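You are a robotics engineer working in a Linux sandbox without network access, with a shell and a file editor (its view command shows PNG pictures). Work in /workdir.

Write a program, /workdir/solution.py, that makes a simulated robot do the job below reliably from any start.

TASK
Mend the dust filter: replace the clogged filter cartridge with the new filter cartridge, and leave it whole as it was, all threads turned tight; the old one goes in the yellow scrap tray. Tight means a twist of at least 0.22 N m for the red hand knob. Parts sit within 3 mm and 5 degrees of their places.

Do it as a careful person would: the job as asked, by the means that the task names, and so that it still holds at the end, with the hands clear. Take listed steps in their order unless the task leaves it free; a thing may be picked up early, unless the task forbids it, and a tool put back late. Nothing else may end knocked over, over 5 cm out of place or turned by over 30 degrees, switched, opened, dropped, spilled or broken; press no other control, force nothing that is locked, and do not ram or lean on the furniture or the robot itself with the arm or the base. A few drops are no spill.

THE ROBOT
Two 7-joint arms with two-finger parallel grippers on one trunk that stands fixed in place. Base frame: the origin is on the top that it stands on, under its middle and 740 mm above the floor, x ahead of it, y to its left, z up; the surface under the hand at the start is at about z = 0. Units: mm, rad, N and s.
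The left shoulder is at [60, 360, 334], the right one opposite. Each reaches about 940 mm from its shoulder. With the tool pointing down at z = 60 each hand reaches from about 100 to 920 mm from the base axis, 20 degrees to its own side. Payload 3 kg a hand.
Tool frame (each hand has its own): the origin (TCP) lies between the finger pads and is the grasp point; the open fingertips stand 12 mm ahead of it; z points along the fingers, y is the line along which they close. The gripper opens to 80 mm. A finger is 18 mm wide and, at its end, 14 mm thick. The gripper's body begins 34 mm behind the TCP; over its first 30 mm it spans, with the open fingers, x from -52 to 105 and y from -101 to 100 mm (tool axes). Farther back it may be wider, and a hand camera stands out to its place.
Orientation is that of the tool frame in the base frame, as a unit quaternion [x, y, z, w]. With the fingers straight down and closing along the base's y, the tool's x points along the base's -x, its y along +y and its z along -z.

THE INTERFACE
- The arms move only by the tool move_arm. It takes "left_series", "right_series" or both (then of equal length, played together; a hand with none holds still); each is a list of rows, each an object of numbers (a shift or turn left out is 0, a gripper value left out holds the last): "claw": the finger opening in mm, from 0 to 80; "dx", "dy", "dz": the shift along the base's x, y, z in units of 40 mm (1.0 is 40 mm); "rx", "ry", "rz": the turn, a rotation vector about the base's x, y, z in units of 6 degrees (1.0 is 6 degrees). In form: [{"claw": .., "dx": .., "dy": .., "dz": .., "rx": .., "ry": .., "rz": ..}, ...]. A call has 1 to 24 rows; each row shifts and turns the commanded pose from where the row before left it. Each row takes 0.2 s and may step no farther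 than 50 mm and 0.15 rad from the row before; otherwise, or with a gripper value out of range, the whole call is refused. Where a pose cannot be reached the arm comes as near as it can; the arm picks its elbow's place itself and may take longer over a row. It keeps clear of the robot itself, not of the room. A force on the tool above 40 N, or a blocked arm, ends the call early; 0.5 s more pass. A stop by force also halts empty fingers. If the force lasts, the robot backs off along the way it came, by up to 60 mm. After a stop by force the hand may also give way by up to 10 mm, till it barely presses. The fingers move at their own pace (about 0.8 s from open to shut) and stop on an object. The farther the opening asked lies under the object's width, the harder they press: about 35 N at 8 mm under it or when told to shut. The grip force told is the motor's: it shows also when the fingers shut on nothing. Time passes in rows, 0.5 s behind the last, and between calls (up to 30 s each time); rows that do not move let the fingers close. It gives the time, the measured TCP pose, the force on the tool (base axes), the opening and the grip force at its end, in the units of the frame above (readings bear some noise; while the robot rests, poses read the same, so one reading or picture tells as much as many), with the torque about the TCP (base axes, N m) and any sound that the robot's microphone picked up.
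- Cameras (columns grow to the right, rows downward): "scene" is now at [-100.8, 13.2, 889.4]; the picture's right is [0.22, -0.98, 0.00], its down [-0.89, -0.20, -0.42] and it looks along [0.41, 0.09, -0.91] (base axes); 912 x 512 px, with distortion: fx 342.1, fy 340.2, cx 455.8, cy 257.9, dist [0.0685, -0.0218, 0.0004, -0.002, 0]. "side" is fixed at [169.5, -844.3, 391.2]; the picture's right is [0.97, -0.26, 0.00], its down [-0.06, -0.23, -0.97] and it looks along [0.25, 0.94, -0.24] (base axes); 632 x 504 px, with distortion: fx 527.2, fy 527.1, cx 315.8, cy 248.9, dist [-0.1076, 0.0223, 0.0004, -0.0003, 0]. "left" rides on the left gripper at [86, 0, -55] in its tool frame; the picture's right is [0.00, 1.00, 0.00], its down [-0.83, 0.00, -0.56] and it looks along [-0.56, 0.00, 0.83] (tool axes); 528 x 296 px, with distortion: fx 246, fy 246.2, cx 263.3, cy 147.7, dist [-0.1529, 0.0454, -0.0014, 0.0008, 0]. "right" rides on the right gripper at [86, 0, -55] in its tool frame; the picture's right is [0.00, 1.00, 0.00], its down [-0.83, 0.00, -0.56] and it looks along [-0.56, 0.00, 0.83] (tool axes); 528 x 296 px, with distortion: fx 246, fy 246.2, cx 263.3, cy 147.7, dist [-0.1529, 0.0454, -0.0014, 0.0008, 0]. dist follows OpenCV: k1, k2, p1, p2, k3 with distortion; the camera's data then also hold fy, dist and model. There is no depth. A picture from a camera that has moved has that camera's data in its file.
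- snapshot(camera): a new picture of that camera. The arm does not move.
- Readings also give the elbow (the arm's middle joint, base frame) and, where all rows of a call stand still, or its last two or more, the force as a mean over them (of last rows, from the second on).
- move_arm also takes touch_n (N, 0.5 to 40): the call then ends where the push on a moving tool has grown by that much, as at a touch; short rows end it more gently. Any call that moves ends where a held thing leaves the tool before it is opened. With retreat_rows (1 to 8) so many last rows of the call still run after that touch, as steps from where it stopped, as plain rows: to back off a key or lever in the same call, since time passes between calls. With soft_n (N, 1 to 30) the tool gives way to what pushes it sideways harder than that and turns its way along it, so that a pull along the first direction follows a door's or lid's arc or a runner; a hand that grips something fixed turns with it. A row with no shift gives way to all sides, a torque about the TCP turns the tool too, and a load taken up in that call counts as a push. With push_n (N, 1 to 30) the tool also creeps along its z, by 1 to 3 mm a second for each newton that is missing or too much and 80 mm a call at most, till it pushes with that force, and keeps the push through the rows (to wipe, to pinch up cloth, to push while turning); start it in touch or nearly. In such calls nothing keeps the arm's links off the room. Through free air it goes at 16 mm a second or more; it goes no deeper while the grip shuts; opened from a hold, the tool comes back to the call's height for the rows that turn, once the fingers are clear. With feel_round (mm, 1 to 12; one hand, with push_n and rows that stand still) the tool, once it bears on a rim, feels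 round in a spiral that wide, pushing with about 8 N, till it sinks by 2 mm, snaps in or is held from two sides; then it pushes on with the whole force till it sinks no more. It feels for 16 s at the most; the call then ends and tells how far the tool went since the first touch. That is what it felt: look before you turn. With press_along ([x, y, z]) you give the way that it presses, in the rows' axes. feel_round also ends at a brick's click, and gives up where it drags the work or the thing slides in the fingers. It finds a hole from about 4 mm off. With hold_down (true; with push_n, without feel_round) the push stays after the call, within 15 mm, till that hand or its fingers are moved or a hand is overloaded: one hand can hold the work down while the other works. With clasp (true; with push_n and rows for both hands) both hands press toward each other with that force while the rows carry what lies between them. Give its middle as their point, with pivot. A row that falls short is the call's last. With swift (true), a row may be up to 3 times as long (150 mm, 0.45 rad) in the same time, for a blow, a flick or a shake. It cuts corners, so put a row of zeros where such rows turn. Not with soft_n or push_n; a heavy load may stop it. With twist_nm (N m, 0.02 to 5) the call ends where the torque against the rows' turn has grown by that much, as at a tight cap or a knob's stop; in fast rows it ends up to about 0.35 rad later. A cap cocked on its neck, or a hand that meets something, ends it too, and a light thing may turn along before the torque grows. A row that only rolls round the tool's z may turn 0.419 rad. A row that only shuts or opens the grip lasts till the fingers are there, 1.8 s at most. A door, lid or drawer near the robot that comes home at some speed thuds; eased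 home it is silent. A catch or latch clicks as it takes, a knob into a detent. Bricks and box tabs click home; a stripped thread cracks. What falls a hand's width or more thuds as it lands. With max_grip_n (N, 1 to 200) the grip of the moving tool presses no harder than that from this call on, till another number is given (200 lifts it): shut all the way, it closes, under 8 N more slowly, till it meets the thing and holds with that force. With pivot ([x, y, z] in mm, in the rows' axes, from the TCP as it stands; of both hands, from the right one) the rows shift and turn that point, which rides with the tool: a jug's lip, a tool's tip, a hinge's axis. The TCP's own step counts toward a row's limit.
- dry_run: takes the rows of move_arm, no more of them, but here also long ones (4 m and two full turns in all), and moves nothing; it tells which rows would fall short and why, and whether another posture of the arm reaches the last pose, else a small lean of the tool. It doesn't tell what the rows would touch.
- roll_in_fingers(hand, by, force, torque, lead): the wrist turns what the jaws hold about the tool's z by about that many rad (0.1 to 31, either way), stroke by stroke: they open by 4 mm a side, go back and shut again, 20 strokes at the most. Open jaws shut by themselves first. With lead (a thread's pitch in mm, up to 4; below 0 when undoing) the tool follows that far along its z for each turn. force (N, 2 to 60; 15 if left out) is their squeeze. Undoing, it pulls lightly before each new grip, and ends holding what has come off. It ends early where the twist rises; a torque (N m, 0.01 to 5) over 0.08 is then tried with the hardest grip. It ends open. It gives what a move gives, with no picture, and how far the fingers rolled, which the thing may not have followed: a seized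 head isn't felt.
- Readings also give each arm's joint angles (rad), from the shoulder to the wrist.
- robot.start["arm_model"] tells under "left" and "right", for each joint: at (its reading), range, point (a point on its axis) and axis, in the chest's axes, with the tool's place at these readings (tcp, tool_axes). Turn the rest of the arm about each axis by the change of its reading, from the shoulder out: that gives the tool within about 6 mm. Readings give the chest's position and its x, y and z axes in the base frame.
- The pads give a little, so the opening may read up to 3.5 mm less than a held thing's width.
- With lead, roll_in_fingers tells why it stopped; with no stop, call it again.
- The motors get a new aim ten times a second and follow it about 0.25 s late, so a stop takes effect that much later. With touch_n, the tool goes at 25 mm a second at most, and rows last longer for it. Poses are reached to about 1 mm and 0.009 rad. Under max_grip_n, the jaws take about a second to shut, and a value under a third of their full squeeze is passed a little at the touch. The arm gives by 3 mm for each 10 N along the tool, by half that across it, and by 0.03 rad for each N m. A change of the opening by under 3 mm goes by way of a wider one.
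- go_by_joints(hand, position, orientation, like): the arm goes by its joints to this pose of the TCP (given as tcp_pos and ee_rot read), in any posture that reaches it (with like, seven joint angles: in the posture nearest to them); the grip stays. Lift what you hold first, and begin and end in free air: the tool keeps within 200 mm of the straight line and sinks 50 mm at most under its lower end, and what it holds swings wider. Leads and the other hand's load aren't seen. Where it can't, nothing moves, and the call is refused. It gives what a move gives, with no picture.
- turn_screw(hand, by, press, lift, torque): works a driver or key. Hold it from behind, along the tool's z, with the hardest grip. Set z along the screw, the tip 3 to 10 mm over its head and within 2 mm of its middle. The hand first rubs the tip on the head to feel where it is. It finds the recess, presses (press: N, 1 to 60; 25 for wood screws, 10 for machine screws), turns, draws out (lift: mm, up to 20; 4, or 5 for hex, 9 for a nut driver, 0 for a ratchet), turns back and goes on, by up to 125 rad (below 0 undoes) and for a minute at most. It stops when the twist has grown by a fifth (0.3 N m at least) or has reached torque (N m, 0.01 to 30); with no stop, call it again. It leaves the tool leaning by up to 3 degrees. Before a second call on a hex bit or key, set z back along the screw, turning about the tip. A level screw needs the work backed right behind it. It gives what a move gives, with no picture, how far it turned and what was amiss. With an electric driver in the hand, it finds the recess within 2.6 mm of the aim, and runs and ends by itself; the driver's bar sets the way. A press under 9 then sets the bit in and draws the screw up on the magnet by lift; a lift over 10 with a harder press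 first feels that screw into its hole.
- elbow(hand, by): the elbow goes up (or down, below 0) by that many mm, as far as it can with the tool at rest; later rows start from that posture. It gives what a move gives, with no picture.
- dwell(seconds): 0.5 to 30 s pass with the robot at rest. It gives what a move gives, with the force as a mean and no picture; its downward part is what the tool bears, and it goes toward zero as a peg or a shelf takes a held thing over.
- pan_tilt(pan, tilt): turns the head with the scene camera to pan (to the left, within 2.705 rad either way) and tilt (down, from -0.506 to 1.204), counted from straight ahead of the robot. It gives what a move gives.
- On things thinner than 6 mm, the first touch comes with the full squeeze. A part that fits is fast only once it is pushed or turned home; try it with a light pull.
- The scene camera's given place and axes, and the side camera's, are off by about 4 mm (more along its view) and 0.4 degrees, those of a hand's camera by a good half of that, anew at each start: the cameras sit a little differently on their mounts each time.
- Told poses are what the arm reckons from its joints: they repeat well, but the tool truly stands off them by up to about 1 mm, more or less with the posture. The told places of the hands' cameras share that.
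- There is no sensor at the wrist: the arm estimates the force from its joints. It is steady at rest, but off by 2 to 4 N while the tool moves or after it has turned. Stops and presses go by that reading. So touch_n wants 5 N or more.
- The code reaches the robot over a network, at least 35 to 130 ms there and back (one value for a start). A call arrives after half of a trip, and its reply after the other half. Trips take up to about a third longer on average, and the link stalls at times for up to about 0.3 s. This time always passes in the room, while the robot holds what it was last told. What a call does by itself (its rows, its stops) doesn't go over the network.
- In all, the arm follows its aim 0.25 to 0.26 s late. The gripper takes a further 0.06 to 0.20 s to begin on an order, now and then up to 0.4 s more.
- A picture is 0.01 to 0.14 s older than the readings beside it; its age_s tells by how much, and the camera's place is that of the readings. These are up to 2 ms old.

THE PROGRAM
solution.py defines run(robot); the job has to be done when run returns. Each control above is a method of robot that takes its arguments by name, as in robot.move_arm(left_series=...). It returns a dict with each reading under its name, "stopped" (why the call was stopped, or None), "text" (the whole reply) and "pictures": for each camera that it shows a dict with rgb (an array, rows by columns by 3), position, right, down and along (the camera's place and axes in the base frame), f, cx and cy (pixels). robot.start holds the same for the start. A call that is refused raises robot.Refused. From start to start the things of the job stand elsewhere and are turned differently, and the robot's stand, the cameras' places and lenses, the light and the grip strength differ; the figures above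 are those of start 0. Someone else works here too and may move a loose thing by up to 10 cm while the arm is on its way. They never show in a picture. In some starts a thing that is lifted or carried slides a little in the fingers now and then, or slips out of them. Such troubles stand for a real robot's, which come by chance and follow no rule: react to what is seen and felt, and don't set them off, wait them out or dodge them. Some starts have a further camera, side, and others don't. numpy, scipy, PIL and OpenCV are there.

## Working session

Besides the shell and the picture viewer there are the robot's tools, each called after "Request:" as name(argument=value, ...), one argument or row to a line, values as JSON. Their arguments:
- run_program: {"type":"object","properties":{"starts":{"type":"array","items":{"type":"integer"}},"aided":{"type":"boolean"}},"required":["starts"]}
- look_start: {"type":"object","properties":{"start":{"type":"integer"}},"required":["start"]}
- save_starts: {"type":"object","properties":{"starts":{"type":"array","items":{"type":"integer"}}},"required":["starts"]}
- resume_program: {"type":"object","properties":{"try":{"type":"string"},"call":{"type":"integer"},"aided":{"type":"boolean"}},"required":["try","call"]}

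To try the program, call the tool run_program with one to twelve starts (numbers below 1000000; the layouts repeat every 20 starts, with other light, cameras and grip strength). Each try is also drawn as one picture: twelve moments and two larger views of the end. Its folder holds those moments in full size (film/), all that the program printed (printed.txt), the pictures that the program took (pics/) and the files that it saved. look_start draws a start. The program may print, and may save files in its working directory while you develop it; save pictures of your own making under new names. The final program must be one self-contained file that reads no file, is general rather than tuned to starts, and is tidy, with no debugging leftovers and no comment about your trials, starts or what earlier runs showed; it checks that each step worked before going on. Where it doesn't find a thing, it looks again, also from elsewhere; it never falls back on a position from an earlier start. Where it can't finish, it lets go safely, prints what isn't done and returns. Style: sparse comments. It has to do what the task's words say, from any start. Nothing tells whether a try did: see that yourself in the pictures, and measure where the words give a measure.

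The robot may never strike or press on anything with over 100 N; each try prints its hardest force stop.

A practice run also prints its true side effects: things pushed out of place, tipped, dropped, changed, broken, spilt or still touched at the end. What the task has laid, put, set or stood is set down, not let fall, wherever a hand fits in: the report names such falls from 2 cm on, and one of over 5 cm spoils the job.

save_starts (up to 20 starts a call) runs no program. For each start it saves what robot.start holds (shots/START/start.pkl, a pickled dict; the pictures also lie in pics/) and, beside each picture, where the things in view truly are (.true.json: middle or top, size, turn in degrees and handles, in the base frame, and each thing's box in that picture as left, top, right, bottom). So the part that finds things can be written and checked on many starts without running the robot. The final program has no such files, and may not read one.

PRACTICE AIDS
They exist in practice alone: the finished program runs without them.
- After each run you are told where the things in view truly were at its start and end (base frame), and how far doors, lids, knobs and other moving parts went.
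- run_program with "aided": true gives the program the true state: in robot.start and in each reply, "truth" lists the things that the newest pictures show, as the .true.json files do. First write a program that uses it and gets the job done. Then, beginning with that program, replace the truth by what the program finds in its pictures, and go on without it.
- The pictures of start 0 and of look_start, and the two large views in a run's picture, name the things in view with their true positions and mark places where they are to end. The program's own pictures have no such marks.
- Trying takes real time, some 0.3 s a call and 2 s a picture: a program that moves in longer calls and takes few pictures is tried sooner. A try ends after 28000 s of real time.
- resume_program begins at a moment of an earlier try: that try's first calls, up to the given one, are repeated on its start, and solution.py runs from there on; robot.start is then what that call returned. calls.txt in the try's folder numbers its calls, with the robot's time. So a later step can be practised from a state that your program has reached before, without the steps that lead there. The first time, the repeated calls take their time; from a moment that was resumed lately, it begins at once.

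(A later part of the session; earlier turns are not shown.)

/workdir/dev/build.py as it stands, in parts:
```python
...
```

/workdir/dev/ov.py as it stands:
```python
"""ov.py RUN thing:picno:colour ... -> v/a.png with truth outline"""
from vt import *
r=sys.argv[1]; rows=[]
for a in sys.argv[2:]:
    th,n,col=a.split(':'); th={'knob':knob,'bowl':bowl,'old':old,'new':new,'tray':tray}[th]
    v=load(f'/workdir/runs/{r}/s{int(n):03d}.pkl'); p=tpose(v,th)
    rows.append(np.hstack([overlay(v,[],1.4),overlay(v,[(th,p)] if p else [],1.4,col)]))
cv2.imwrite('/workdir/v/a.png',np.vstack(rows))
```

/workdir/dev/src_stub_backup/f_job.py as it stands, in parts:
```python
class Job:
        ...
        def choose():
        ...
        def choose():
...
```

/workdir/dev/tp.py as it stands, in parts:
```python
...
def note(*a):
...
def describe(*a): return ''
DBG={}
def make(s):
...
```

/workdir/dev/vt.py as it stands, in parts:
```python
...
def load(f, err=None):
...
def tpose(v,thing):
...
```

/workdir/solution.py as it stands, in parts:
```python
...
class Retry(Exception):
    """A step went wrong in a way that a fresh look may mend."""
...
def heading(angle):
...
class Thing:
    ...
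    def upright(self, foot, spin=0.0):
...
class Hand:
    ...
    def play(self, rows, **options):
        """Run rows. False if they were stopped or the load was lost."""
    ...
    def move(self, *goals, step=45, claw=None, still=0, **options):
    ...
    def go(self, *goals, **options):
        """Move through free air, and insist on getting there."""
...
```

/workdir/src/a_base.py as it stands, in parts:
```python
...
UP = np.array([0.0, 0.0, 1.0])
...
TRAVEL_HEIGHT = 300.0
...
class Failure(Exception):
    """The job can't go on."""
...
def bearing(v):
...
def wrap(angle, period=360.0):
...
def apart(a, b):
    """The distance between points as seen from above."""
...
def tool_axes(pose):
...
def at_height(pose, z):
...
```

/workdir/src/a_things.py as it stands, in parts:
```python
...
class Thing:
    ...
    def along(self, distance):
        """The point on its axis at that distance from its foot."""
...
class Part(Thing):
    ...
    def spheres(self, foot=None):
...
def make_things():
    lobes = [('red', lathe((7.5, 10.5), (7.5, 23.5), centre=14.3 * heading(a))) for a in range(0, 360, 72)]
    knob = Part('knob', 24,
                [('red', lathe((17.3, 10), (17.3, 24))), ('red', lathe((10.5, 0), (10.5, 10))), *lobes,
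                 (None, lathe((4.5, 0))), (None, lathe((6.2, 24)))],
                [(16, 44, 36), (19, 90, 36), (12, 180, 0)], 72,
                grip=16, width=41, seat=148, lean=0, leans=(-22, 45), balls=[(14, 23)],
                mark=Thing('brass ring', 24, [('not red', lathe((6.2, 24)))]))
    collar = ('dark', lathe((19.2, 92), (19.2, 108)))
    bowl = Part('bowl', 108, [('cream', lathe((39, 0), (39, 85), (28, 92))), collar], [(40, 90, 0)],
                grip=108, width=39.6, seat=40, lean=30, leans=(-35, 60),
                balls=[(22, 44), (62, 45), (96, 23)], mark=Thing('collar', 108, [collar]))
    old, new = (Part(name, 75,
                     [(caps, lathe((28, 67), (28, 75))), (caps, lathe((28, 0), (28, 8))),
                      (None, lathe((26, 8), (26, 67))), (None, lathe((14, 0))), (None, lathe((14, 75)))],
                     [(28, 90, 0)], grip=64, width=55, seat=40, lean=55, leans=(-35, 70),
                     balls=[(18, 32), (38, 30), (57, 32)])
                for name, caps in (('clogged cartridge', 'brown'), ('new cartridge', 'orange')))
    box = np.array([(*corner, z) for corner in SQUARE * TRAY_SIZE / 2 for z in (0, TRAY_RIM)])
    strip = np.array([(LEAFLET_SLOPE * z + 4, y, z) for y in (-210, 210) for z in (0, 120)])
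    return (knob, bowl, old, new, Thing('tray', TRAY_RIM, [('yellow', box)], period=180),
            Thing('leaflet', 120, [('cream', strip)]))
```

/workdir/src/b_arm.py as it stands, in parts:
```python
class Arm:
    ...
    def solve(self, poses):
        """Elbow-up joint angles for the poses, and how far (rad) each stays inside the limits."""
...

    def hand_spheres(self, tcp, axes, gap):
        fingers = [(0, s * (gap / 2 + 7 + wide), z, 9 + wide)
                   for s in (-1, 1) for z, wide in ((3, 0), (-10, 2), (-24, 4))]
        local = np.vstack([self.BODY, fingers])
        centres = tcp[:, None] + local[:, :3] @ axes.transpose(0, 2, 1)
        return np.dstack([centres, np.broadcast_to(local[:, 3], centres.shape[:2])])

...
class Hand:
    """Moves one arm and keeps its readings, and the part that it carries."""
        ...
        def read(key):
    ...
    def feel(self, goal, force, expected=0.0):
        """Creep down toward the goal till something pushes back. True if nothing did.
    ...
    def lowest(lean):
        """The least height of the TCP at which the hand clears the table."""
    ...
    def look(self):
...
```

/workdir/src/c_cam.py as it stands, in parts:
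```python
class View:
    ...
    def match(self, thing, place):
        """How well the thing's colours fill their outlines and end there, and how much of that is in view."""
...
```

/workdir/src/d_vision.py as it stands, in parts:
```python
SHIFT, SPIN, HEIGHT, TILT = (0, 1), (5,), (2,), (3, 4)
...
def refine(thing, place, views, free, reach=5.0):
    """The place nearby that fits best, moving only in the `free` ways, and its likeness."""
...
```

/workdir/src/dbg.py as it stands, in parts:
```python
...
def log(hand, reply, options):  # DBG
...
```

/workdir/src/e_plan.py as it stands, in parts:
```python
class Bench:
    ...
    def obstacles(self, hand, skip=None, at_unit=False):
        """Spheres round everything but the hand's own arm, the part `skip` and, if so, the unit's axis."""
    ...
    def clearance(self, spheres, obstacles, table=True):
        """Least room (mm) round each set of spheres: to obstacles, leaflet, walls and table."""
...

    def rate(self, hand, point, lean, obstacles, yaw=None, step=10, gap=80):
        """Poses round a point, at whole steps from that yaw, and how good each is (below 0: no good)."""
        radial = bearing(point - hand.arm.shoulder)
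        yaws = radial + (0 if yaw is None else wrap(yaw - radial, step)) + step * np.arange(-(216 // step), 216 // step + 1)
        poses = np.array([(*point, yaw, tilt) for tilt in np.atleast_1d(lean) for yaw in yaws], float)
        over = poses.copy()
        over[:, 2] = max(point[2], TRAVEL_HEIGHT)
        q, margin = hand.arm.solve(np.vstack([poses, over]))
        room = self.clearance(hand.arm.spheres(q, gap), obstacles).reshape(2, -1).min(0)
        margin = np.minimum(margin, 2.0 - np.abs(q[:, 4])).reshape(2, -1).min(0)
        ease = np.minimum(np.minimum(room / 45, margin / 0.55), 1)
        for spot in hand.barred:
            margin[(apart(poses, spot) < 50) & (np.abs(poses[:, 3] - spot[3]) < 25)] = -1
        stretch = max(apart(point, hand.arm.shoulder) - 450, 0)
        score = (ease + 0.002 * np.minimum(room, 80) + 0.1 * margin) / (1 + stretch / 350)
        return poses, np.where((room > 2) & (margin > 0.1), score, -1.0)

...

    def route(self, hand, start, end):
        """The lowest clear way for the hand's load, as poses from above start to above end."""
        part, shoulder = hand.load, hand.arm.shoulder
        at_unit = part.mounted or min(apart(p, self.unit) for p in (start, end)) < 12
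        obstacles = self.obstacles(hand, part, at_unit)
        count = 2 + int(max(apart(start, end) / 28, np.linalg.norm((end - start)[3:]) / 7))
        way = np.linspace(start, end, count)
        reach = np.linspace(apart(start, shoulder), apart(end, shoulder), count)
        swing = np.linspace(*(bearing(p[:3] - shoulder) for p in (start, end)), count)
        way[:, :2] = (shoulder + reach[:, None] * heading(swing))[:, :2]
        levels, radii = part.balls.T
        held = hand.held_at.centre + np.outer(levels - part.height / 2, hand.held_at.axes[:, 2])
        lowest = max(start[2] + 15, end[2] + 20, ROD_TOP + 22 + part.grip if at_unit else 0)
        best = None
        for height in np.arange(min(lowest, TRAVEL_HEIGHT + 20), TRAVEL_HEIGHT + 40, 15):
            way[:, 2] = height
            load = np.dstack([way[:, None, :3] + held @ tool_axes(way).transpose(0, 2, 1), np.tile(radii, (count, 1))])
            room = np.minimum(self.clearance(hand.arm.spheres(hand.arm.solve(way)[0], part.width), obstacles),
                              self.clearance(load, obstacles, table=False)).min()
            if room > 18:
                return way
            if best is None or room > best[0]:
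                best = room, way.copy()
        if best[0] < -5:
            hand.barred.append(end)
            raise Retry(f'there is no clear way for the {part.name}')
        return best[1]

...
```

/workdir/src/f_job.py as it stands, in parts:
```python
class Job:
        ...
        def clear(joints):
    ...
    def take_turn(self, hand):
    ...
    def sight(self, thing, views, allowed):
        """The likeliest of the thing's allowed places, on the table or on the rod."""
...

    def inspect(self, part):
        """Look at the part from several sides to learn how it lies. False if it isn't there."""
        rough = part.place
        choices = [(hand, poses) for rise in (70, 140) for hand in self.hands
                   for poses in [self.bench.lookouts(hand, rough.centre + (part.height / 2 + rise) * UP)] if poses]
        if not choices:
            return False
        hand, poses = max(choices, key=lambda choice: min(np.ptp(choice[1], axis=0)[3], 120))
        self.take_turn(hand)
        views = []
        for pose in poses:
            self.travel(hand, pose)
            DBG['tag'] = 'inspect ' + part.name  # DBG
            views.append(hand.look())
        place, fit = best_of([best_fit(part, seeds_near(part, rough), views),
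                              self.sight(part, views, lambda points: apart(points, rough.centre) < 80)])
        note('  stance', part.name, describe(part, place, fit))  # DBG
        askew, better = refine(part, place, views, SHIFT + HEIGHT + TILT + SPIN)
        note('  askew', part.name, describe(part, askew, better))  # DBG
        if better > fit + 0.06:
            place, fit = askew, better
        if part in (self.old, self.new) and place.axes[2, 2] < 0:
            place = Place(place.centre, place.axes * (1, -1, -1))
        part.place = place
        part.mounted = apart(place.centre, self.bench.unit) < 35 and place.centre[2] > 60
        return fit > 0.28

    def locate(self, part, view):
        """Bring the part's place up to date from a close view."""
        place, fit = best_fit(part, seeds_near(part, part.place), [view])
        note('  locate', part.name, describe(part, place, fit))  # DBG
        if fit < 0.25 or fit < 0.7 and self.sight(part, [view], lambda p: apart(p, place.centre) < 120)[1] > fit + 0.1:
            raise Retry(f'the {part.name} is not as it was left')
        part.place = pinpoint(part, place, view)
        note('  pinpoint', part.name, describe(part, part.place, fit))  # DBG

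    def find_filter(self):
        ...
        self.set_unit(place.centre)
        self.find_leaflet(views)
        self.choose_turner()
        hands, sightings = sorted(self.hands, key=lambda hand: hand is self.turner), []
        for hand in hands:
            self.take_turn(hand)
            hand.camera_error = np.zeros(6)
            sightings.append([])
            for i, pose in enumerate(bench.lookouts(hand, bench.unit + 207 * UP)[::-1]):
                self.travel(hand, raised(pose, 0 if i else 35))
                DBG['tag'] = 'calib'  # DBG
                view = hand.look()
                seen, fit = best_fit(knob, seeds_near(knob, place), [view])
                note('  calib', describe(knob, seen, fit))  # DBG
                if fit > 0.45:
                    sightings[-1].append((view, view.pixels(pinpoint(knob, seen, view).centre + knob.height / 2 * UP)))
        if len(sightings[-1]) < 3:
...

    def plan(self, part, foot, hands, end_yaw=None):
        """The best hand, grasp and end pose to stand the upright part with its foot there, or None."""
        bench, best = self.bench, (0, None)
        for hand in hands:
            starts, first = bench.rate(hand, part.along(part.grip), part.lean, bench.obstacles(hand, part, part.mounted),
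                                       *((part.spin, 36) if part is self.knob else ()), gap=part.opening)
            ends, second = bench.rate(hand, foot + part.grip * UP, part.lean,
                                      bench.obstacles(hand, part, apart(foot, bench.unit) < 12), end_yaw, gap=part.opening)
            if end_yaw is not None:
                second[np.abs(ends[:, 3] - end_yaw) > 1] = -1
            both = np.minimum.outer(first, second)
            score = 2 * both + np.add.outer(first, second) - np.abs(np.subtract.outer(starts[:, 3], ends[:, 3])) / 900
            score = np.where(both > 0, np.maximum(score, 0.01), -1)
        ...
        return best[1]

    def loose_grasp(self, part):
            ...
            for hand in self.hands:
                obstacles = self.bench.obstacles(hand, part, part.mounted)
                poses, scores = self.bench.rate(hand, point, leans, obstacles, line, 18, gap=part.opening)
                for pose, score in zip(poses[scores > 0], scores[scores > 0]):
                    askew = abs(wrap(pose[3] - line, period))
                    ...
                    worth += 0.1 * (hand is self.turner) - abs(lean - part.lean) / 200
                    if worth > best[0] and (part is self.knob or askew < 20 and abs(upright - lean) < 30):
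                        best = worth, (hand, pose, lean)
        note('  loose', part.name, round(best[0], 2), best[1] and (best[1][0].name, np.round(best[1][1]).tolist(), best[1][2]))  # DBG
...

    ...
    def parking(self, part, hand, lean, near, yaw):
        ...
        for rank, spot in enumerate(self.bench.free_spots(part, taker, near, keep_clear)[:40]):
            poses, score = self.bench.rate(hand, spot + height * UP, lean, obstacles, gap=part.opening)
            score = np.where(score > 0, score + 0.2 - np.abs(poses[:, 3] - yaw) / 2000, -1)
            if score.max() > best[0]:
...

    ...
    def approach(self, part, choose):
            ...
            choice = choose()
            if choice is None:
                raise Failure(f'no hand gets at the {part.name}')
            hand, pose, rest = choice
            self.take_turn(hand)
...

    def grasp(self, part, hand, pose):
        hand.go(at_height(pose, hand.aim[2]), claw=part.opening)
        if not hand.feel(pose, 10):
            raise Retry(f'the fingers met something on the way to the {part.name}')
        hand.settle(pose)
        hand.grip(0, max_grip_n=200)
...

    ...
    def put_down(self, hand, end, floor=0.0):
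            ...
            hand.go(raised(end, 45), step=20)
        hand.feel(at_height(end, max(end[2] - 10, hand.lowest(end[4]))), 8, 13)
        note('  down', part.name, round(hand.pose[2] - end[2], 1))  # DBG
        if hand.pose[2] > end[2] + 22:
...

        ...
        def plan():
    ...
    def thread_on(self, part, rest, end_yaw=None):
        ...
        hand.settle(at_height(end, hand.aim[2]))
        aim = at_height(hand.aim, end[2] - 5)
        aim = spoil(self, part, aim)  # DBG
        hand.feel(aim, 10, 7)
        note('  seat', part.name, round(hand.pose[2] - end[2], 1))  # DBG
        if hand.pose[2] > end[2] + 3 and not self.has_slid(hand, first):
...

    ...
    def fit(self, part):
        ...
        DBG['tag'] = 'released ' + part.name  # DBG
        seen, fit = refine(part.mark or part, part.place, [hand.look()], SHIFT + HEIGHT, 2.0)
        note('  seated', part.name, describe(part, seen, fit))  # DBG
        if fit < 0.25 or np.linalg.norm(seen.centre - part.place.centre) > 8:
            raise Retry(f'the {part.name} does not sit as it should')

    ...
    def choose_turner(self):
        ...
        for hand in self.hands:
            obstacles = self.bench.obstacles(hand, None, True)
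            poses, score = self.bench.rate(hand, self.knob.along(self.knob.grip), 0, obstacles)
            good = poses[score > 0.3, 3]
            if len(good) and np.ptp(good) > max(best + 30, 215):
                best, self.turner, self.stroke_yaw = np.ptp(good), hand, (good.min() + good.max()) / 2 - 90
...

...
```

```bash
cd /workdir; cat > dev/slips.py <<'E'
import sys,glob,re
for r in sorted(sum((glob.glob('/workdir/runs/'+p) for p in sys.argv[1:]),[])):
    try: L=open(r+'/log.txt').read().split('\n')
    except: continue
    for i,l in enumerate(L):
        if l.startswith('RETRY') and ('slipped' in l or 'slid' in l or 'lost' in l):
            j=i-1
            while not re.match(r'    [rl] \d',L[j]): j-=1
            g=j
            while 'max_grip_n' not in L[g]: g-=1
            P=lambda s:(float(s.split()[1]),[round(float(x)) for x in s[s.index('[')+1:s.index(']')].split(',')])
            (t0,p0),(t1,p1)=P(L[g]),P(L[j])
            st=[x for x in L[i:i+80] if x.startswith('  stance')][:1]
            print(r[-11:],l[10:24],'dt %.1f'%(t1-t0),p0[:3],'->',p1[:3],st and re.sub(r'spin.*fit','fit',st[0][st[0].index('['):])[:75])
E
python3 dev/slips.py '02[12]_*'; cat > dev/tight.py <<'E'
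import sys,glob,re
for r in sorted(sum((glob.glob('/workdir/runs/'+p) for p in sys.argv[1:]),[])):
    L=open(r+'/log.txt').read().split('\n')
    s=[l.split() for l in L if l.startswith('  stroke')]
    print(r[-11:],len(s),' '.join(f'{x[2]}/{x[4]}' for x in s[-4:]),[l[10:] for l in L if l.startswith('  tighten')],'maxlag',max([abs(int(x[4])) for x in s[:-2]] or [0]),'hub',sum('via hub' in l for l in L),'nosw',sum('no swing' in l for l in L),'ref',sum('refused' in l for l in L))
E
python3 dev/tight.py '022_*'
```

```text
/021_start1 knob slipped o dt 79.4 [328, -88, 163] -> [315, -75, 203] [474.7, -122.9, 12.0] slant 179 fit 0.86 ERR [0.7, 0.1, 0.0] tilt 180 dspin
/021_start1 clogged cartri dt 2.7 [328, -89, 104] -> [329, -88, 250] [322.7, -95.9, 93.5] slant 0 fit 0.44 ERR [-0.3, -1.9, 2.0] tilt 4 dspin -7
022_start41 new cartridge  dt 2.5 [279, -200, 63] -> [278, -200, 192] [267.1, -204.2, 37.5] slant 0 fit 0.81 ERR [0.1, -0.2, 0.0] tilt 0 dspin 35
022_start41 bowl slipped o dt 2.5 [408, 173, 108] -> [408, 173, 234] [408.3, 173.1, 54.0] slant 0 fit 0.57 ERR [0.3, -0.9, 0.0] tilt 0 dspin -7
022_start43 bowl slipped o dt 2.2 [158, -47, 108] -> [159, -47, 207] [172.4, -42.4, 54.0] slant 0 fit 0.50 ERR [0.4, 1.6, 0.0] tilt 0 dspin 26
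022_start46 clogged cartri dt 2.1 [277, -38, 104] -> [277, -38, 206] [276.8, -37.5, 77.5] slant 0 fit 0.63 ERR [-0.2, 0.5, 0.0] tilt 0 dspin 35
022_start46 bowl slipped o dt 2.2 [141, -107, 108] -> [142, -107, 211] [141.0, -111.3, 54.0] slant 0 fit 0.55 ERR [0.0, 0.7, 0.0] tilt 0 dspin -10
022_start47 new cartridge  dt 3.1 [314, -462, 57] -> [313, -462, 225] [313.9, -434.9, 37.5] slant 0 fit 0.51 ERR [-0.1, 1.1, 0.0] tilt 0 dspin 12
022_start47 bowl slipped o dt 2.2 [328, -87, 148] -> [328, -87, 240] [327.5, -88.6, 102.0] slant 0 fit 0.32 ERR [3.5, -2.6, 1.5] tilt 5 dspin -2
022_start49 bowl slipped o dt 5.5 [328, 12, 148] -> [239, -42, 295] [32.3, -197.9, 40.0] slant 89 fit 0.52 ERR [0.3, 1.1, 1.0] tilt 90 dspin -1
022_start52 new cartridge  dt 5.9 [43, -161, 65] -> [249, -76, 282] [157.3, -69.7, 37.5] slant 0 fit 0.70 ERR [-0.7, -0.7, 0.0] tilt 0 dspin 20
022_start53 knob slipped o dt 81.6 [327, -88, 164] -> [206, 10, 104] [228.7, -12.4, 16.0] slant 43 fit 0.82 ERR [0.7, 0.6, 0.5] tilt 47 dspin 15
022_start40 13 0.5/-3 0.2/8 -0.3/-4 -0.6/23 ['0.64 0.02 0.06'] maxlag 8 hub 1 nosw 0 ref 0
022_start41 13 1.3/3 1.1/-1 0.1/0 -0.2/-25 ['0.51 0.0 0.14'] maxlag 16 hub 0 nosw 0 ref 0
022_start42 13 -0.8/-6 -1.4/4 -2.3/-4 -2.0/21 ['0.43 -0.09 0.0'] maxlag 7 hub 0 nosw 0 ref 0
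022_start43 13 1.0/-8 0.6/0 -0.5/2 -0.6/-16 ['0.67 0.04 0.04'] maxlag 17 hub 0 nosw 0 ref 0
022_start44 13 0.4/1 -0.6/-1 -1.2/1 -1.0/22 ['0.72 -0.06 0.03'] maxlag 2 hub 0 nosw 0 ref 0
022_start45 14 1.9/0 1.2/1 1.2/9 0.7/16 ['0.44 -0.16 -0.1'] maxlag 2 hub 0 nosw 0 ref 0
022_start46 13 1.3/-1 0.7/1 -0.1/-1 0.4/-24 ['0.58 0.02 0.09'] maxlag 4 hub 4 nosw 0 ref 0
022_start47 0  [] maxlag 0 hub 0 nosw 0 ref 0
022_start48 13 1.2/15 0.4/-4 -0.3/11 -0.3/35 ['0.01 0.06 -0.08', '0.52 -0.05 0.08'] maxlag 15 hub 1 nosw 0 ref 0
022_start49 0  [] maxlag 0 hub 24 nosw 24 ref 0
022_start52 13 -0.2/1 -0.8/-1 -1.5/2 -1.2/29 ['0.31 -0.22 -0.22'] maxlag 7 hub 1 nosw 1 ref 0
022_start53 13 -0.3/-3 -0.8/-1 -2.1/1 -1.7/13 ['0.45 -0.14 -0.12'] maxlag 9 hub 0 nosw 0 ref 0
```

```bash
cd /workdir; python3 - <<'E'
def sub(f,a,b):
    s=open(f).read(); assert s.count(a)==1,(f,a,s.count(a)); open(f,'w').write(s.replace(a,b))
s=open('src/e_plan.py').read()
a=s.index('    def rate(self'); b=s.index('    def route(self')
s=s[:a]+'''    def rate(self, hand, poses, obstacles, gap=80, least_room=2):
        """How good each pose, and the way down to it, is for the hand (below 0: no good)."""
        over = poses.copy()
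        over[:, 2] = np.maximum(poses[:, 2], TRAVEL_HEIGHT)
        q, margin = hand.arm.solve(np.vstack([poses, over]))
        room = self.clearance(hand.arm.spheres(q, gap), obstacles).reshape(2, -1).min(0) - least_room
        margin = np.minimum(margin, 2.0 - np.abs(q[:, 4])).reshape(2, -1).min(0)
        for spot in hand.barred:
            margin[(apart(poses, spot) < 50) & (np.abs(poses - spot)[:, 3:].max(1) < 22)] = -1
        ease = np.minimum(np.minimum(room / 45, margin / 0.55), 1)
        stretch = np.maximum(apart(poses, hand.arm.shoulder) - 450, 0)
        score = (ease + 0.002 * np.minimum(room, 80) + 0.1 * margin) / (1 + stretch / 350)
        return np.where((room > 0) & (margin > 0.1), score, -1.0)

    def lookouts(self, hand, point, distance, leans):
        """Three poses that face the point, with the camera in places far apart; and how far apart."""
        poses = hand.arm.poses_round(point, leans, step=18)
        poses[:, :3] -= distance * tool_axes(poses)[:, :, 2]
        poses = poses[self.rate(hand, poses, self.obstacles(hand)) > 0.3]
        if not len(poses):
            return poses, 0.0
        cameras = poses[:, :3] + tool_axes(poses) @ Hand.CAMERA
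        gaps = np.minimum(np.linalg.norm(cameras[:, None] - cameras, axis=2), 110)
        gaps -= np.abs(poses[:, None] - poses)[..., 3:] @ (0.01, 0.1)
        least = np.minimum(np.minimum(gaps[:, :, None], gaps[:, None]), gaps)
        poses = poses[list(np.unravel_index(least.argmax(), least.shape))]
        return poses[np.argsort(-poses[:, 3])], least.max()

'''+s[b:]
open('src/e_plan.py','w').write(s)
sub('src/b_arm.py','''    def hand_spheres(self''','''    def poses_round(self, point, leans, yaw=None, step=10):
        """Poses at the point for each lean, all round in whole steps from that yaw."""
        radial = bearing(point - self.shoulder)
        middle, count = radial if yaw is None else radial + wrap(yaw - radial, step), 216 // step
        return np.array([(*point, middle + i * step, lean) for lean in leans for i in range(-count, count + 1)], float)

    def hand_spheres(self''')
J='src/f_job.py'
s=open(J).read()
a=s.index('    def inspect(self'); b=s.index('        self.take_turn(hand)\n        views = []')
s=s[:a]+'''    def inspect(self, part):
        """Look at the part from three sides to learn how it lies. False if it isn't there."""
        rough = part.place
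        choices = [(hand, *self.bench.lookouts(hand, rough.centre, part.height / 2 + away, (0, 25, 50)))
                   for away in (80, 150) for hand in self.hands]
        hand, poses, _ = max(choices, key=lambda choice: min(choice[2], 90) + 0.1 * len(choice[1]))
        if not len(poses):
            return False
'''+s[b:]
a=s.index('    def plan(self'); b=s.index('            both = np.minimum')
s=s[:a]+'''    def plan(self, part, foot, hands, end_yaw=None):
        """The best hand, grasp and end pose to stand the upright part with its foot there, or None."""
        bench, best = self.bench, (0, None)
        lobes = (part.spin, 36) if part is self.knob else ()
        for hand in hands:
            starts = hand.arm.poses_round(part.along(part.grip), [part.lean], *lobes)
            ends = hand.arm.poses_round(foot + part.grip * UP, [part.lean])
            if end_yaw is not None:
                ends[:, 3] = end_yaw
            first = bench.rate(hand, starts, bench.obstacles(hand, part, part.mounted), part.opening)
            second = bench.rate(hand, ends, bench.obstacles(hand, part, apart(foot, bench.unit) < 12), part.opening)
'''+s[b:]
open(J,'w').write(s)
sub(J,'''        if better > fit + 0.06:
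''','''        if better > fit + 0.06 and (askew.centre + part.points @ askew.axes.T)[:, 2].min() > -3:
''')
sub(J,'''        if fit < 0.25 or fit < 0.7 and self.sight(part, [view], lambda p: apart(p, place.centre) < 120)[1] > fit + 0.1:
''','''        doubtful = fit < 0.7 and not part.mounted
        if fit < 0.25 or doubtful and self.sight(part, [view], lambda p: apart(p, place.centre) < 120)[1] > fit + 0.1:
''')
sub(J,'''            for i, pose in enumerate(bench.lookouts(hand, bench.unit + 207 * UP)[::-1]):
''','''            for i, pose in enumerate(bench.lookouts(hand, knob.along(knob.height), 35, (0, 25))[0]):
''')
sub(J,'''                obstacles = self.bench.obstacles(hand, part, part.mounted)
                poses, scores = self.bench.rate(hand, point, leans, obstacles, line, 18, gap=part.opening)
''','''                poses = hand.arm.poses_round(point, leans, line, 18)
                scores = self.bench.rate(hand, poses, self.bench.obstacles(hand, part, part.mounted), part.opening, -6)
''')
sub(J,'''                    if worth > best[0] and (part is self.knob or askew < 20 and abs(upright - lean) < 30):
''','''                    fits = abs(upright - lean) < 12 and askew < (20 if cartridge else 1)
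                    if worth > best[0] and (fits or part is self.knob):
''')
sub(J,'''            poses, score = self.bench.rate(hand, spot + height * UP, lean, obstacles, gap=part.opening)
''','''            poses = hand.arm.poses_round(spot + height * UP, [lean])
            score = self.bench.rate(hand, poses, obstacles, part.opening)
''')
sub(J,'''            obstacles = self.bench.obstacles(hand, None, True)
            poses, score = self.bench.rate(hand, self.knob.along(self.knob.grip), 0, obstacles)
            good = poses[score > 0.3, 3]
''','''            poses = hand.arm.poses_round(self.knob.along(self.knob.grip), [0])
            good = poses[self.bench.rate(hand, poses, self.bench.obstacles(hand, None, True)) > 0.3, 3]
''')
sub(J,'''            if choice is None:
                raise Failure(f'no hand gets at the {part.name}')
''','''            if choice is None and any(hand.barred for hand in self.hands):
                for hand in self.hands:
                    hand.barred.clear()
                choice = choose()
            if choice is None:
                raise Failure(f'no hand gets at the {part.name}')
''')
sub(J,'''        if not hand.feel(pose, 10):
''','''        if not hand.feel(pose, 10):
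            hand.barred.append(pose)
''')
sub(J,'''        hand.feel(at_height(end, max(end[2] - 10, hand.lowest(end[4]))), 8, 13)
''','''        hand.feel(at_height(end, max(end[2] - 20, hand.lowest(end[4]))), 8, 23)
''')
sub(J,'''        aim = at_height(hand.aim, end[2] - 5)
''','''        aim = at_height(hand.aim, end[2] - (5 if part is self.knob else 15))
''')
sub(J,"        hand.feel(aim, 10, 7)\n","        hand.feel(aim, 10, end[2] + 2 - aim[2])\n")
sub(J,'''        seen, fit = refine(part.mark or part, part.place, [hand.look()], SHIFT + HEIGHT, 2.0)
        note('  seated', part.name, describe(part, seen, fit))  # DBG
        if fit < 0.25 or np.linalg.norm(seen.centre - part.place.centre) > 8:
''','''        seen, fit = refine(part.mark or part, part.place, [hand.look()], SHIFT, 2.0)
        note('  seated', part.name, describe(part, seen, fit))  # DBG
        if fit < 0.25 or apart(seen.centre, part.place.centre) > 3.5:
''')
sub('src/a_things.py',"lean=30, leans=(-35, 60)","lean=30, leans=(-60, 60)")
E
cat > dev/p4.py <<'E'
from tp import *
for s in (0,1,2,4,8,10):
    job=make(s); b=job.bench
    for h in job.hands:
        t=time.time(); p,g=b.lookouts(h,job.knob.along(24),35,(0,25)); print(s,h.name,round(g),p[:,3:].round().tolist(),round(time.time()-t,2))
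    for h in job.hands:
      for away in (80,150):
        t=time.time(); p,g=b.lookouts(h,job.new.place.centre,37+away,(0,25,50)); print('   new',job.new.place.centre[:2],h.name,round(g),p[:,3:].round().tolist(),round(time.time()-t,2))
E
cd dev; python3 p4.py
```

```text
0 right 108 [[126.0, 0.0], [36.0, 0.0], [-54.0, 0.0]] 0.04
0 left 108 [[-71.0, 0.0], [-161.0, 0.0], [-251.0, 0.0]] 0.03
   new [ 254. -293.] right 107 [[109.0, 50.0], [19.0, 50.0], [-71.0, 50.0]] 0.06
   new [ 254. -293.] right 109 [[19.0, 50.0], [-35.0, 50.0], [-89.0, 50.0]] 0.04
   new [ 254. -293.] left 0 [[53.0, 50.0], [53.0, 50.0], [53.0, 50.0]] 0.04
   new [ 254. -293.] left 80 [[71.0, 50.0], [53.0, 25.0], [35.0, 50.0]] 0.04
1 right 108 [[118.0, 0.0], [28.0, 0.0], [-62.0, 0.0]] 0.03
1 left 108 [[-77.0, 0.0], [-167.0, 0.0], [-257.0, 0.0]] 0.03
   new [ 278. -199.] right 79 [[1.0, 50.0], [-35.0, 25.0], [-71.0, 50.0]] 0.05
   new [ 278. -199.] right 109 [[109.0, 50.0], [19.0, 50.0], [-35.0, 50.0]] 0.05
   new [ 278. -199.] left 108 [[3.0, 0.0], [-87.0, 0.0], [-177.0, 0.0]] 0.04
   new [ 278. -199.] left 108 [[-33.0, 0.0], [-123.0, 0.0], [-213.0, 0.0]] 0.05
2 right 108 [[135.0, 0.0], [45.0, 0.0], [-45.0, 0.0]] 0.03
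2 left 108 [[-85.0, 0.0], [-175.0, 0.0], [-265.0, 0.0]] 0.03
   new [ 199. -266.] right 89 [[106.0, 50.0], [34.0, 50.0], [-38.0, 50.0]] 0.05
   new [ 199. -266.] right 107 [[16.0, 50.0], [-2.0, 25.0], [-38.0, 50.0]] 0.04
   new [ 199. -266.] left 0 [[31.0, 50.0], [31.0, 50.0], [31.0, 50.0]] 0.05
   new [ 199. -266.] left 0 [[31.0, 50.0], [31.0, 50.0], [31.0, 50.0]] 0.05
4 right 108 [[132.0, 0.0], [42.0, 0.0], [-48.0, 0.0]] 0.03
4 left 108 [[-76.0, 0.0], [-166.0, 0.0], [-256.0, 0.0]] 0.03
   new [ 247. -203.] right 79 [[40.0, 50.0], [4.0, 25.0], [-32.0, 50.0]] 0.05
   new [ 247. -203.] right 109 [[40.0, 50.0], [-14.0, 50.0], [-68.0, 50.0]] 0.05
   new [ 247. -203.] left 88 [[36.0, 25.0], [-108.0, 0.0], [-180.0, 0.0]] 0.04
   new [ 247. -203.] left 78 [[-126.0, 0.0], [-180.0, 0.0], [-234.0, 25.0]] 0.04
8 right 108 [[132.0, 0.0], [42.0, 0.0], [-48.0, 0.0]] 0.04
8 left 108 [[-61.0, 0.0], [-151.0, 0.0], [-241.0, 0.0]] 0.03
   new [ 190. -194.] right 89 [[106.0, 50.0], [34.0, 50.0], [-38.0, 50.0]] 0.04
   new [ 190. -194.] right 109 [[52.0, 50.0], [-2.0, 50.0], [-56.0, 50.0]] 0.04
   new [ 190. -194.] left 47 [[49.0, 50.0], [13.0, 50.0], [-257.0, 25.0]] 0.04
   new [ 190. -194.] left 107 [[49.0, 50.0], [13.0, 25.0], [-5.0, 50.0]] 0.05
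10 right 108 [[135.0, 0.0], [45.0, 0.0], [-45.0, 0.0]] 0.03
10 left 108 [[-85.0, 0.0], [-175.0, 0.0], [-265.0, 0.0]] 0.03
   new [ 97. -99.] right 0 [[46.0, 25.0], [46.0, 25.0], [46.0, 25.0]] 0.05
   new [ 97. -99.] right 108 [[190.0, 50.0], [64.0, 50.0], [-26.0, 50.0]] 0.04
   new [ 97. -99.] left 108 [[-67.0, 0.0], [-157.0, 0.0], [-247.0, 0.0]] 0.04
   new [ 97. -99.] left 108 [[-67.0, 0.0], [-157.0, 0.0], [-247.0, 0.0]] 0.04
```

```bash
cd /workdir; cat > dev/v11.py <<'E'
from vt import *
for th in (new,bowl):
  out=[]
  for r in sorted(glob.glob('/workdir/runs/02[12]_*')):
    for l in open(r+'/log.txt'):
        if l.startswith('    pic') and 'released '+th.name in l:
            v=load(f'{r}/s{int(l.split()[1]):03d}.pkl'); p=tpose(v,th)
            if p is None: continue
            u=p.centre*(1,1,0)
            seen,fit=refine(th.mark or th,th.upright(u+40*UP),[v],SHIFT,2.0)
            out.append((round(float(apart(seen.centre,u)),1),round(float(fit),2)))
  print(th.name,out)
E
cd dev; python3 v11.py
cat > inj_drop.py <<'E'
DBG['dropped'] = set()
def inject(job, hand, way):
    part = hand.load
    if part.name in DBG['dropped'] or part.name not in WHICH: return
    DBG['dropped'].add(part.name)
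    rng = np.random.default_rng(int(abs(job.robot.start['right_tcp_pos'][0] * 10 + job.robot.start['left_tcp_pos'][1] * 1000 + job.hands[0].camera_error[0] * 1e5)) + len(part.name))
    if part is job.knob:
        hand.go(hand.aim + np.r_[rng.uniform(12, 45) * heading(rng.uniform(0, 360)), 0, 0])
    else:
        k = int(len(way) * rng.uniform(0.6, 0.95))
        hand.go(*way[1:k + 1])
        hand.move(hand.aim + (0, 0, 0, 0, -rng.uniform(35, 50)))
    note('INJECT drop', part.name, np.round(hand.pose))
    hand.play([{'claw': 80.0}, {}, {}, {}])
    hand.play([{'claw': 0.0}])
    hand.gap = 0.0
    raise Retry(f'the {part.name} slipped out of the fingers (injected)')
E
echo "WHICH=('knob','bowl','new cartridge')" > which.py; cd ..; python3 dev/build.py dev solution.py dev/inj_drop.py dev/which.py
```

```text
new cartridge [(1.5, 0.77), (0.4, 0.83), (1.3, 0.7), (1.9, 0.83), (1.3, 0.79), (1.2, 0.82), (1.4, 0.81), (1.4, 0.83), (1.0, 0.71), (0.7, 0.82), (1.4, 0.64), (0.6, 0.82), (0.8, 0.77), (2.1, 0.87), (1.2, 0.83)]
bowl [(0.6, 0.63), (1.0, 0.59), (0.4, 0.64), (0.6, 0.58), (1.0, 0.63), (0.5, 0.52), (0.2, 0.57), (1.1, 0.55), (0.3, 0.69), (0.4, 0.61), (0.7, 0.43), (1.0, 0.42), (0.7, 0.43), (1.0, 0.65), (1.5, 0.62), (1.3, 0.57)]
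```

```bash
cd /workdir; sed -i 's/apart(seen.centre, part.place.centre) > 3.5/apart(seen.centre, part.place.centre) > 4.5/' src/f_job.py; python3 dev/build.py dev solution.py dev/inj_drop.py dev/which.py
```

```text
(no output)
```

Request:
run_program(
  starts=[0,2,4,5,6,8,10,14],
  aided=true,
)

```text
start 0: the program ran to its end; ended at 248 s after 134 calls; force stops 0; side effects: none; picture: runs/023_start0/film.png
truly, at the start (base frame, mm): new filter cartridge middle [254.0, -293.0, 38.0], turned -88.0 degrees; filter bowl middle [327.0, 12.0, 94.0], turned -90.0 degrees; red hand knob middle [327.0, 11.0, 160.0], turned -90.0 degrees; clogged filter cartridge middle [327.0, 12.0, 78.0], turned -90.0 degrees; tray top [316.0, 268.0, 4.0], turned -107.0 degrees; leaflet middle [608.0, -29.0, 133.0], turned -91.0 degrees
truly, at the end (base frame, mm): new filter cartridge middle [254.0, -293.0, 38.0], turned -88.0 degrees; filter bowl middle [75.0, 90.0, 54.0], turned -172.0 degrees; red hand knob middle [261.0, -105.0, 12.0], turned -83.0 degrees; clogged filter cartridge middle [327.0, 12.0, 78.0], turned -90.0 degrees; tray top [316.0, 268.0, 4.0], turned -107.0 degrees; yellow scrap tray middle [316.0, 268.0, 18.0], turned -107.0 degrees
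Trying again: the knob slipped out of the fingers (injected).
Trying again: the bowl slipped out of the fingers (injected).
Trying again: the left hand did not get through.
Trying again: the left hand did not get through.
Trying again: the left hand did not get through.
Trying again: the left hand did not get through.
Trying again: the left hand did not get through.
Trying again: the left hand did not get through.
Trying again: the left hand did not get through.
Trying again: the left hand did not get through.
Trying again: the left hand did not get through.
Trying again: the left hand did not get through.
Trying again: the left hand did not get through.
Stopped: it went wrong too often. Not done: take the bowl off; put the clogged cartridge in the tray; fit the new cartridge; put the bowl back; screw the knob on and tighten it; clear the hands.

start 2: the program ran to its end; ended at 727 s after 438 calls; force stops 0; side effects: none; picture: runs/023_start2/film.png
truly, at the start (base frame, mm): new filter cartridge middle [199.0, -266.0, 38.0], turned 57.0 degrees; filter bowl middle [227.0, -38.0, 94.0], turned -90.0 degrees; red hand knob middle [227.0, -39.0, 160.0], turned -90.0 degrees; clogged filter cartridge middle [227.0, -38.0, 78.0], turned -90.0 degrees; tray top [282.0, 290.0, 4.0], turned -51.0 degrees; leaflet middle [487.0, -158.0, 133.0], turned -87.0 degrees
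truly, at the end (base frame, mm): new filter cartridge middle [349.0, -126.0, 28.0], turned 64.0 degrees; filter bowl middle [149.0, 101.0, 40.0], turned -114.0 degrees; red hand knob middle [97.0, -99.0, 12.0], turned 126.0 degrees; clogged filter cartridge middle [282.0, 289.0, 42.0], turned -137.0 degrees; tray top [282.0, 290.0, 4.0], turned -51.0 degrees; yellow scrap tray middle [282.0, 290.0, 18.0], turned -51.0 degrees; leaflet middle [488.0, -158.0, 133.0], turned -87.0 degrees
Trying again: the knob slipped out of the fingers (injected).
Trying again: the bowl slipped out of the fingers (injected).
Trying again: the new cartridge slipped out of the fingers (injected).
Trying again: the fingers met something on the way to the new cartridge.
Trying again: the fingers met something on the way to the new cartridge.
Trying again: the fingers met something on the way to the new cartridge.
Trying again: the fingers met something on the way to the new cartridge.
Trying again: the fingers met something on the way to the new cartridge.
Trying again: the fingers met something on the way to the new cartridge.
Trying again: the fingers met something on the way to the new cartridge.
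Trying again: the fingers met something on the way to the new cartridge.
Trying again: the fingers met something on the way to the new cartridge.
Trying again: the fingers met something on the way to the new cartridge.
Trying again: the fingers met something on the way to the new cartridge.
Stopped: it went wrong too often. Not done: fit the new cartridge; put the bowl back; screw the knob on and tighten it; clear the hands.

start 4: the program ran to its end; ended at 782 s after 473 calls; force stops 0; side effects: none; picture: runs/023_start4/film.png
truly, at the start (base frame, mm): new filter cartridge middle [247.0, -203.0, 38.0], turned 90.0 degrees; filter bowl middle [277.0, 12.0, 94.0], turned -90.0 degrees; red hand knob middle [277.0, 11.0, 160.0], turned -90.0 degrees; clogged filter cartridge middle [277.0, 12.0, 78.0], turned -90.0 degrees; tray top [127.0, 155.0, 4.0], turned -95.0 degrees; leaflet middle [550.0, 111.0, 133.0], turned -93.0 degrees
truly, at the end (base frame, mm): new filter cartridge middle [278.0, 12.0, 78.0], turned 93.0 degrees; filter bowl middle [277.0, 12.0, 94.0], turned -143.0 degrees; red hand knob middle [277.0, 11.0, 160.0], turned -84.0 degrees; clogged filter cartridge middle [124.0, 156.0, 42.0], turned -113.0 degrees; tray top [123.0, 155.0, 4.0], turned -96.0 degrees
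Trying again: the knob slipped out of the fingers (injected).
Trying again: the bowl slipped out of the fingers.
Trying again: the bowl slipped out of the fingers.
Trying again: the bowl slipped out of the fingers (injected).
Trying again: the right hand did not get through.
Trying again: the right hand did not get through.
Trying again: the clogged cartridge slipped out of the fingers.
Trying again: the new cartridge slipped out of the fingers (injected).
The knob is tight: it bore 0.38 N m.
The filter is mended.
781.9

start 5: the program ran to its end; ended at 277 s after 161 calls; force stops 1, the hardest at 40 N; side effects: none; picture: runs/023_start5/film.png
truly, at the start (base frame, mm): new filter cartridge middle [208.0, -281.0, 38.0], turned 143.0 degrees; filter bowl middle [327.0, -88.0, 94.0], turned -90.0 degrees; red hand knob middle [327.0, -89.0, 160.0], turned -90.0 degrees; clogged filter cartridge middle [327.0, -88.0, 78.0], turned -90.0 degrees; tray top [249.0, 175.0, 4.0], turned -118.0 degrees; leaflet middle [577.0, -199.0, 133.0], turned -91.0 degrees
truly, at the end (base frame, mm): new filter cartridge middle [208.0, -281.0, 38.0], turned 143.0 degrees; filter bowl middle [116.0, -200.0, 53.0], turned -29.0 degrees; red hand knob middle [477.0, -140.0, 16.0], turned 69.0 degrees; clogged filter cartridge middle [327.0, -88.0, 78.0], turned -90.0 degrees; tray top [249.0, 175.0, 4.0], turned -118.0 degrees; leaflet middle [585.0, -200.0, 133.0], turned -92.0 degrees; yellow scrap tray middle [249.0, 175.0, 18.0], turned -118.0 degrees
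Trying again: the knob slipped out of the fingers (injected).
Trying again: the right hand did not get through.
Trying again: the bowl slipped out of the fingers (injected).
Stopped: the bowl is not to be seen. Not done: take the bowl off; put the clogged cartridge in the tray; fit the new cartridge; put the bowl back; screw the knob on and tighten it; clear the hands.

start 6: the program ran to its end; ended at 543 s after 360 calls; force stops 0; side effects: none; picture: runs/023_start6/film.png
truly, at the start (base frame, mm): new filter cartridge middle [243.0, -328.0, 38.0], turned -129.0 degrees; filter bowl middle [277.0, -38.0, 94.0], turned -90.0 degrees; red hand knob middle [277.0, -39.0, 160.0], turned -90.0 degrees; clogged filter cartridge middle [277.0, -38.0, 78.0], turned -90.0 degrees; tray top [292.0, 247.0, 4.0], turned -88.0 degrees; leaflet middle [552.0, -62.0, 133.0], turned -91.0 degrees
truly, at the end (base frame, mm): new filter cartridge middle [243.0, -328.0, 38.0], turned -129.0 degrees; filter bowl middle [159.0, 236.0, 53.0], turned 115.0 degrees; red hand knob middle [416.0, 53.0, 12.0], turned 26.0 degrees; clogged filter cartridge middle [277.0, -38.0, 78.0], turned -90.0 degrees; tray top [292.0, 247.0, 4.0], turned -88.0 degrees; yellow scrap tray middle [292.0, 247.0, 18.0], turned -88.0 degrees
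Trying again: the knob slipped out of the fingers (injected).
Trying again: the bowl slipped out of the fingers (injected).
Trying again: the left hand did not get through.
Trying again: the right hand did not get through.
Trying again: the left hand did not get through.
Trying again: the left hand did not get through.
Trying again: the left hand did not get through.
Trying again: the left hand did not get through.
Trying again: the left hand did not get through.
Stopped: the bowl is not to be seen. Not done: take the bowl off; put the clogged cartridge in the tray; fit the new cartridge; put the bowl back; screw the knob on and tighten it; clear the hands.

start 8: the program ran to its end; ended at 291 s after 166 calls; force stops 0; side effects: none; picture: runs/023_start8/film.png
truly, at the start (base frame, mm): new filter cartridge middle [190.0, -194.0, 38.0], turned 104.0 degrees; filter bowl middle [327.0, 112.0, 94.0], turned -90.0 degrees; red hand knob middle [327.0, 111.0, 160.0], turned -90.0 degrees; clogged filter cartridge middle [327.0, 112.0, 78.0], turned -90.0 degrees; tray top [329.0, 418.0, 4.0], turned -68.0 degrees; leaflet middle [607.0, 169.0, 133.0], turned -89.0 degrees; yellow scrap tray middle [329.0, 418.0, 18.0], turned -68.0 degrees
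truly, at the end (base frame, mm): new filter cartridge middle [190.0, -194.0, 38.0], turned 104.0 degrees; filter bowl middle [67.0, 152.0, 54.0], turned -166.0 degrees; red hand knob middle [408.0, 152.0, 12.0], turned 66.0 degrees; clogged filter cartridge middle [327.0, 112.0, 78.0], turned -90.0 degrees; tray top [329.0, 418.0, 4.0], turned -68.0 degrees; yellow scrap tray middle [329.0, 418.0, 18.0], turned -68.0 degrees
Trying again: the knob slipped out of the fingers (injected).
Trying again: the bowl slipped out of the fingers (injected).
Stopped: the bowl is not to be seen. Not done: take the bowl off; put the clogged cartridge in the tray; fit the new cartridge; put the bowl back; screw the knob on and tighten it; clear the hands.

start 10: the program ran to its end; ended at 479 s after 293 calls; force stops 0; side effects: none; picture: runs/023_start10/film.png
truly, at the start (base frame, mm): new filter cartridge middle [97.0, -99.0, 38.0], turned 117.0 degrees; filter bowl middle [227.0, -38.0, 94.0], turned -90.0 degrees; red hand knob middle [227.0, -39.0, 160.0], turned -90.0 degrees; clogged filter cartridge middle [227.0, -38.0, 78.0], turned -90.0 degrees; tray top [296.0, 260.0, 4.0], turned -75.0 degrees; leaflet middle [495.0, -80.0, 133.0], turned -89.0 degrees; yellow scrap tray middle [296.0, 260.0, 18.0], turned -75.0 degrees
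truly, at the end (base frame, mm): new filter cartridge middle [97.0, -99.0, 38.0], turned 117.0 degrees; filter bowl middle [-44.0, 192.0, 40.0], turned -115.0 degrees; red hand knob middle [392.0, 76.0, 22.0], turned 127.0 degrees; clogged filter cartridge middle [227.0, -38.0, 78.0], turned -90.0 degrees; tray top [296.0, 260.0, 4.0], turned -75.0 degrees; yellow scrap tray middle [296.0, 260.0, 18.0], turned -75.0 degrees
Trying again: the knob slipped out of the fingers (injected).
Trying again: the bowl slipped out of the fingers (injected).
Trying again: the left hand did not get through.
Trying again: the left hand did not get through.
Trying again: the left hand did not get through.
Trying again: the left hand did not get through.
Trying again: the left hand did not get through.
Trying again: the left hand did not get through.
Trying again: the left hand did not get through.
Trying again: the left hand did not get through.
Trying again: the left hand did not get through.
Trying again: the right hand did not get through.
Trying again: the left hand did not get through.
Stopped: it went wrong too often. Not done: take the bowl off; put the clogged cartridge in the tray; fit the new cartridge; put the bowl back; screw the knob on and tighten it; clear the hands.

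start 14: the program ran to its end; ended at 359 s after 209 calls; force stops 0; side effects: none; picture: runs/023_start14/film.png
truly, at the start (base frame, mm): new filter cartridge middle [129.0, -172.0, 38.0], turned -140.0 degrees; filter bowl middle [277.0, -88.0, 94.0], turned -90.0 degrees; red hand knob middle [277.0, -89.0, 160.0], turned -90.0 degrees; clogged filter cartridge middle [277.0, -88.0, 78.0], turned -90.0 degrees; tray top [134.0, 102.0, 4.0], turned -86.0 degrees; leaflet middle [549.0, -112.0, 133.0], turned -89.0 degrees
truly, at the end (base frame, mm): new filter cartridge middle [278.0, -88.0, 78.0], turned 69.0 degrees; filter bowl middle [344.0, 170.0, 40.0], turned -118.0 degrees; red hand knob middle [203.0, -58.0, 17.0], turned 39.0 degrees; clogged filter cartridge middle [133.0, 101.0, 42.0], turned -110.0 degrees; tray top [134.0, 102.0, 4.0], turned -86.0 degrees
Trying again: the knob slipped out of the fingers (injected).
Trying again: the bowl slipped out of the fingers (injected).
Trying again: the new cartridge slipped out of the fingers (injected).
Stopped: no hand gets at the bowl. Not done: put the bowl back; screw the knob on and tighten it; clear the hands.
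```

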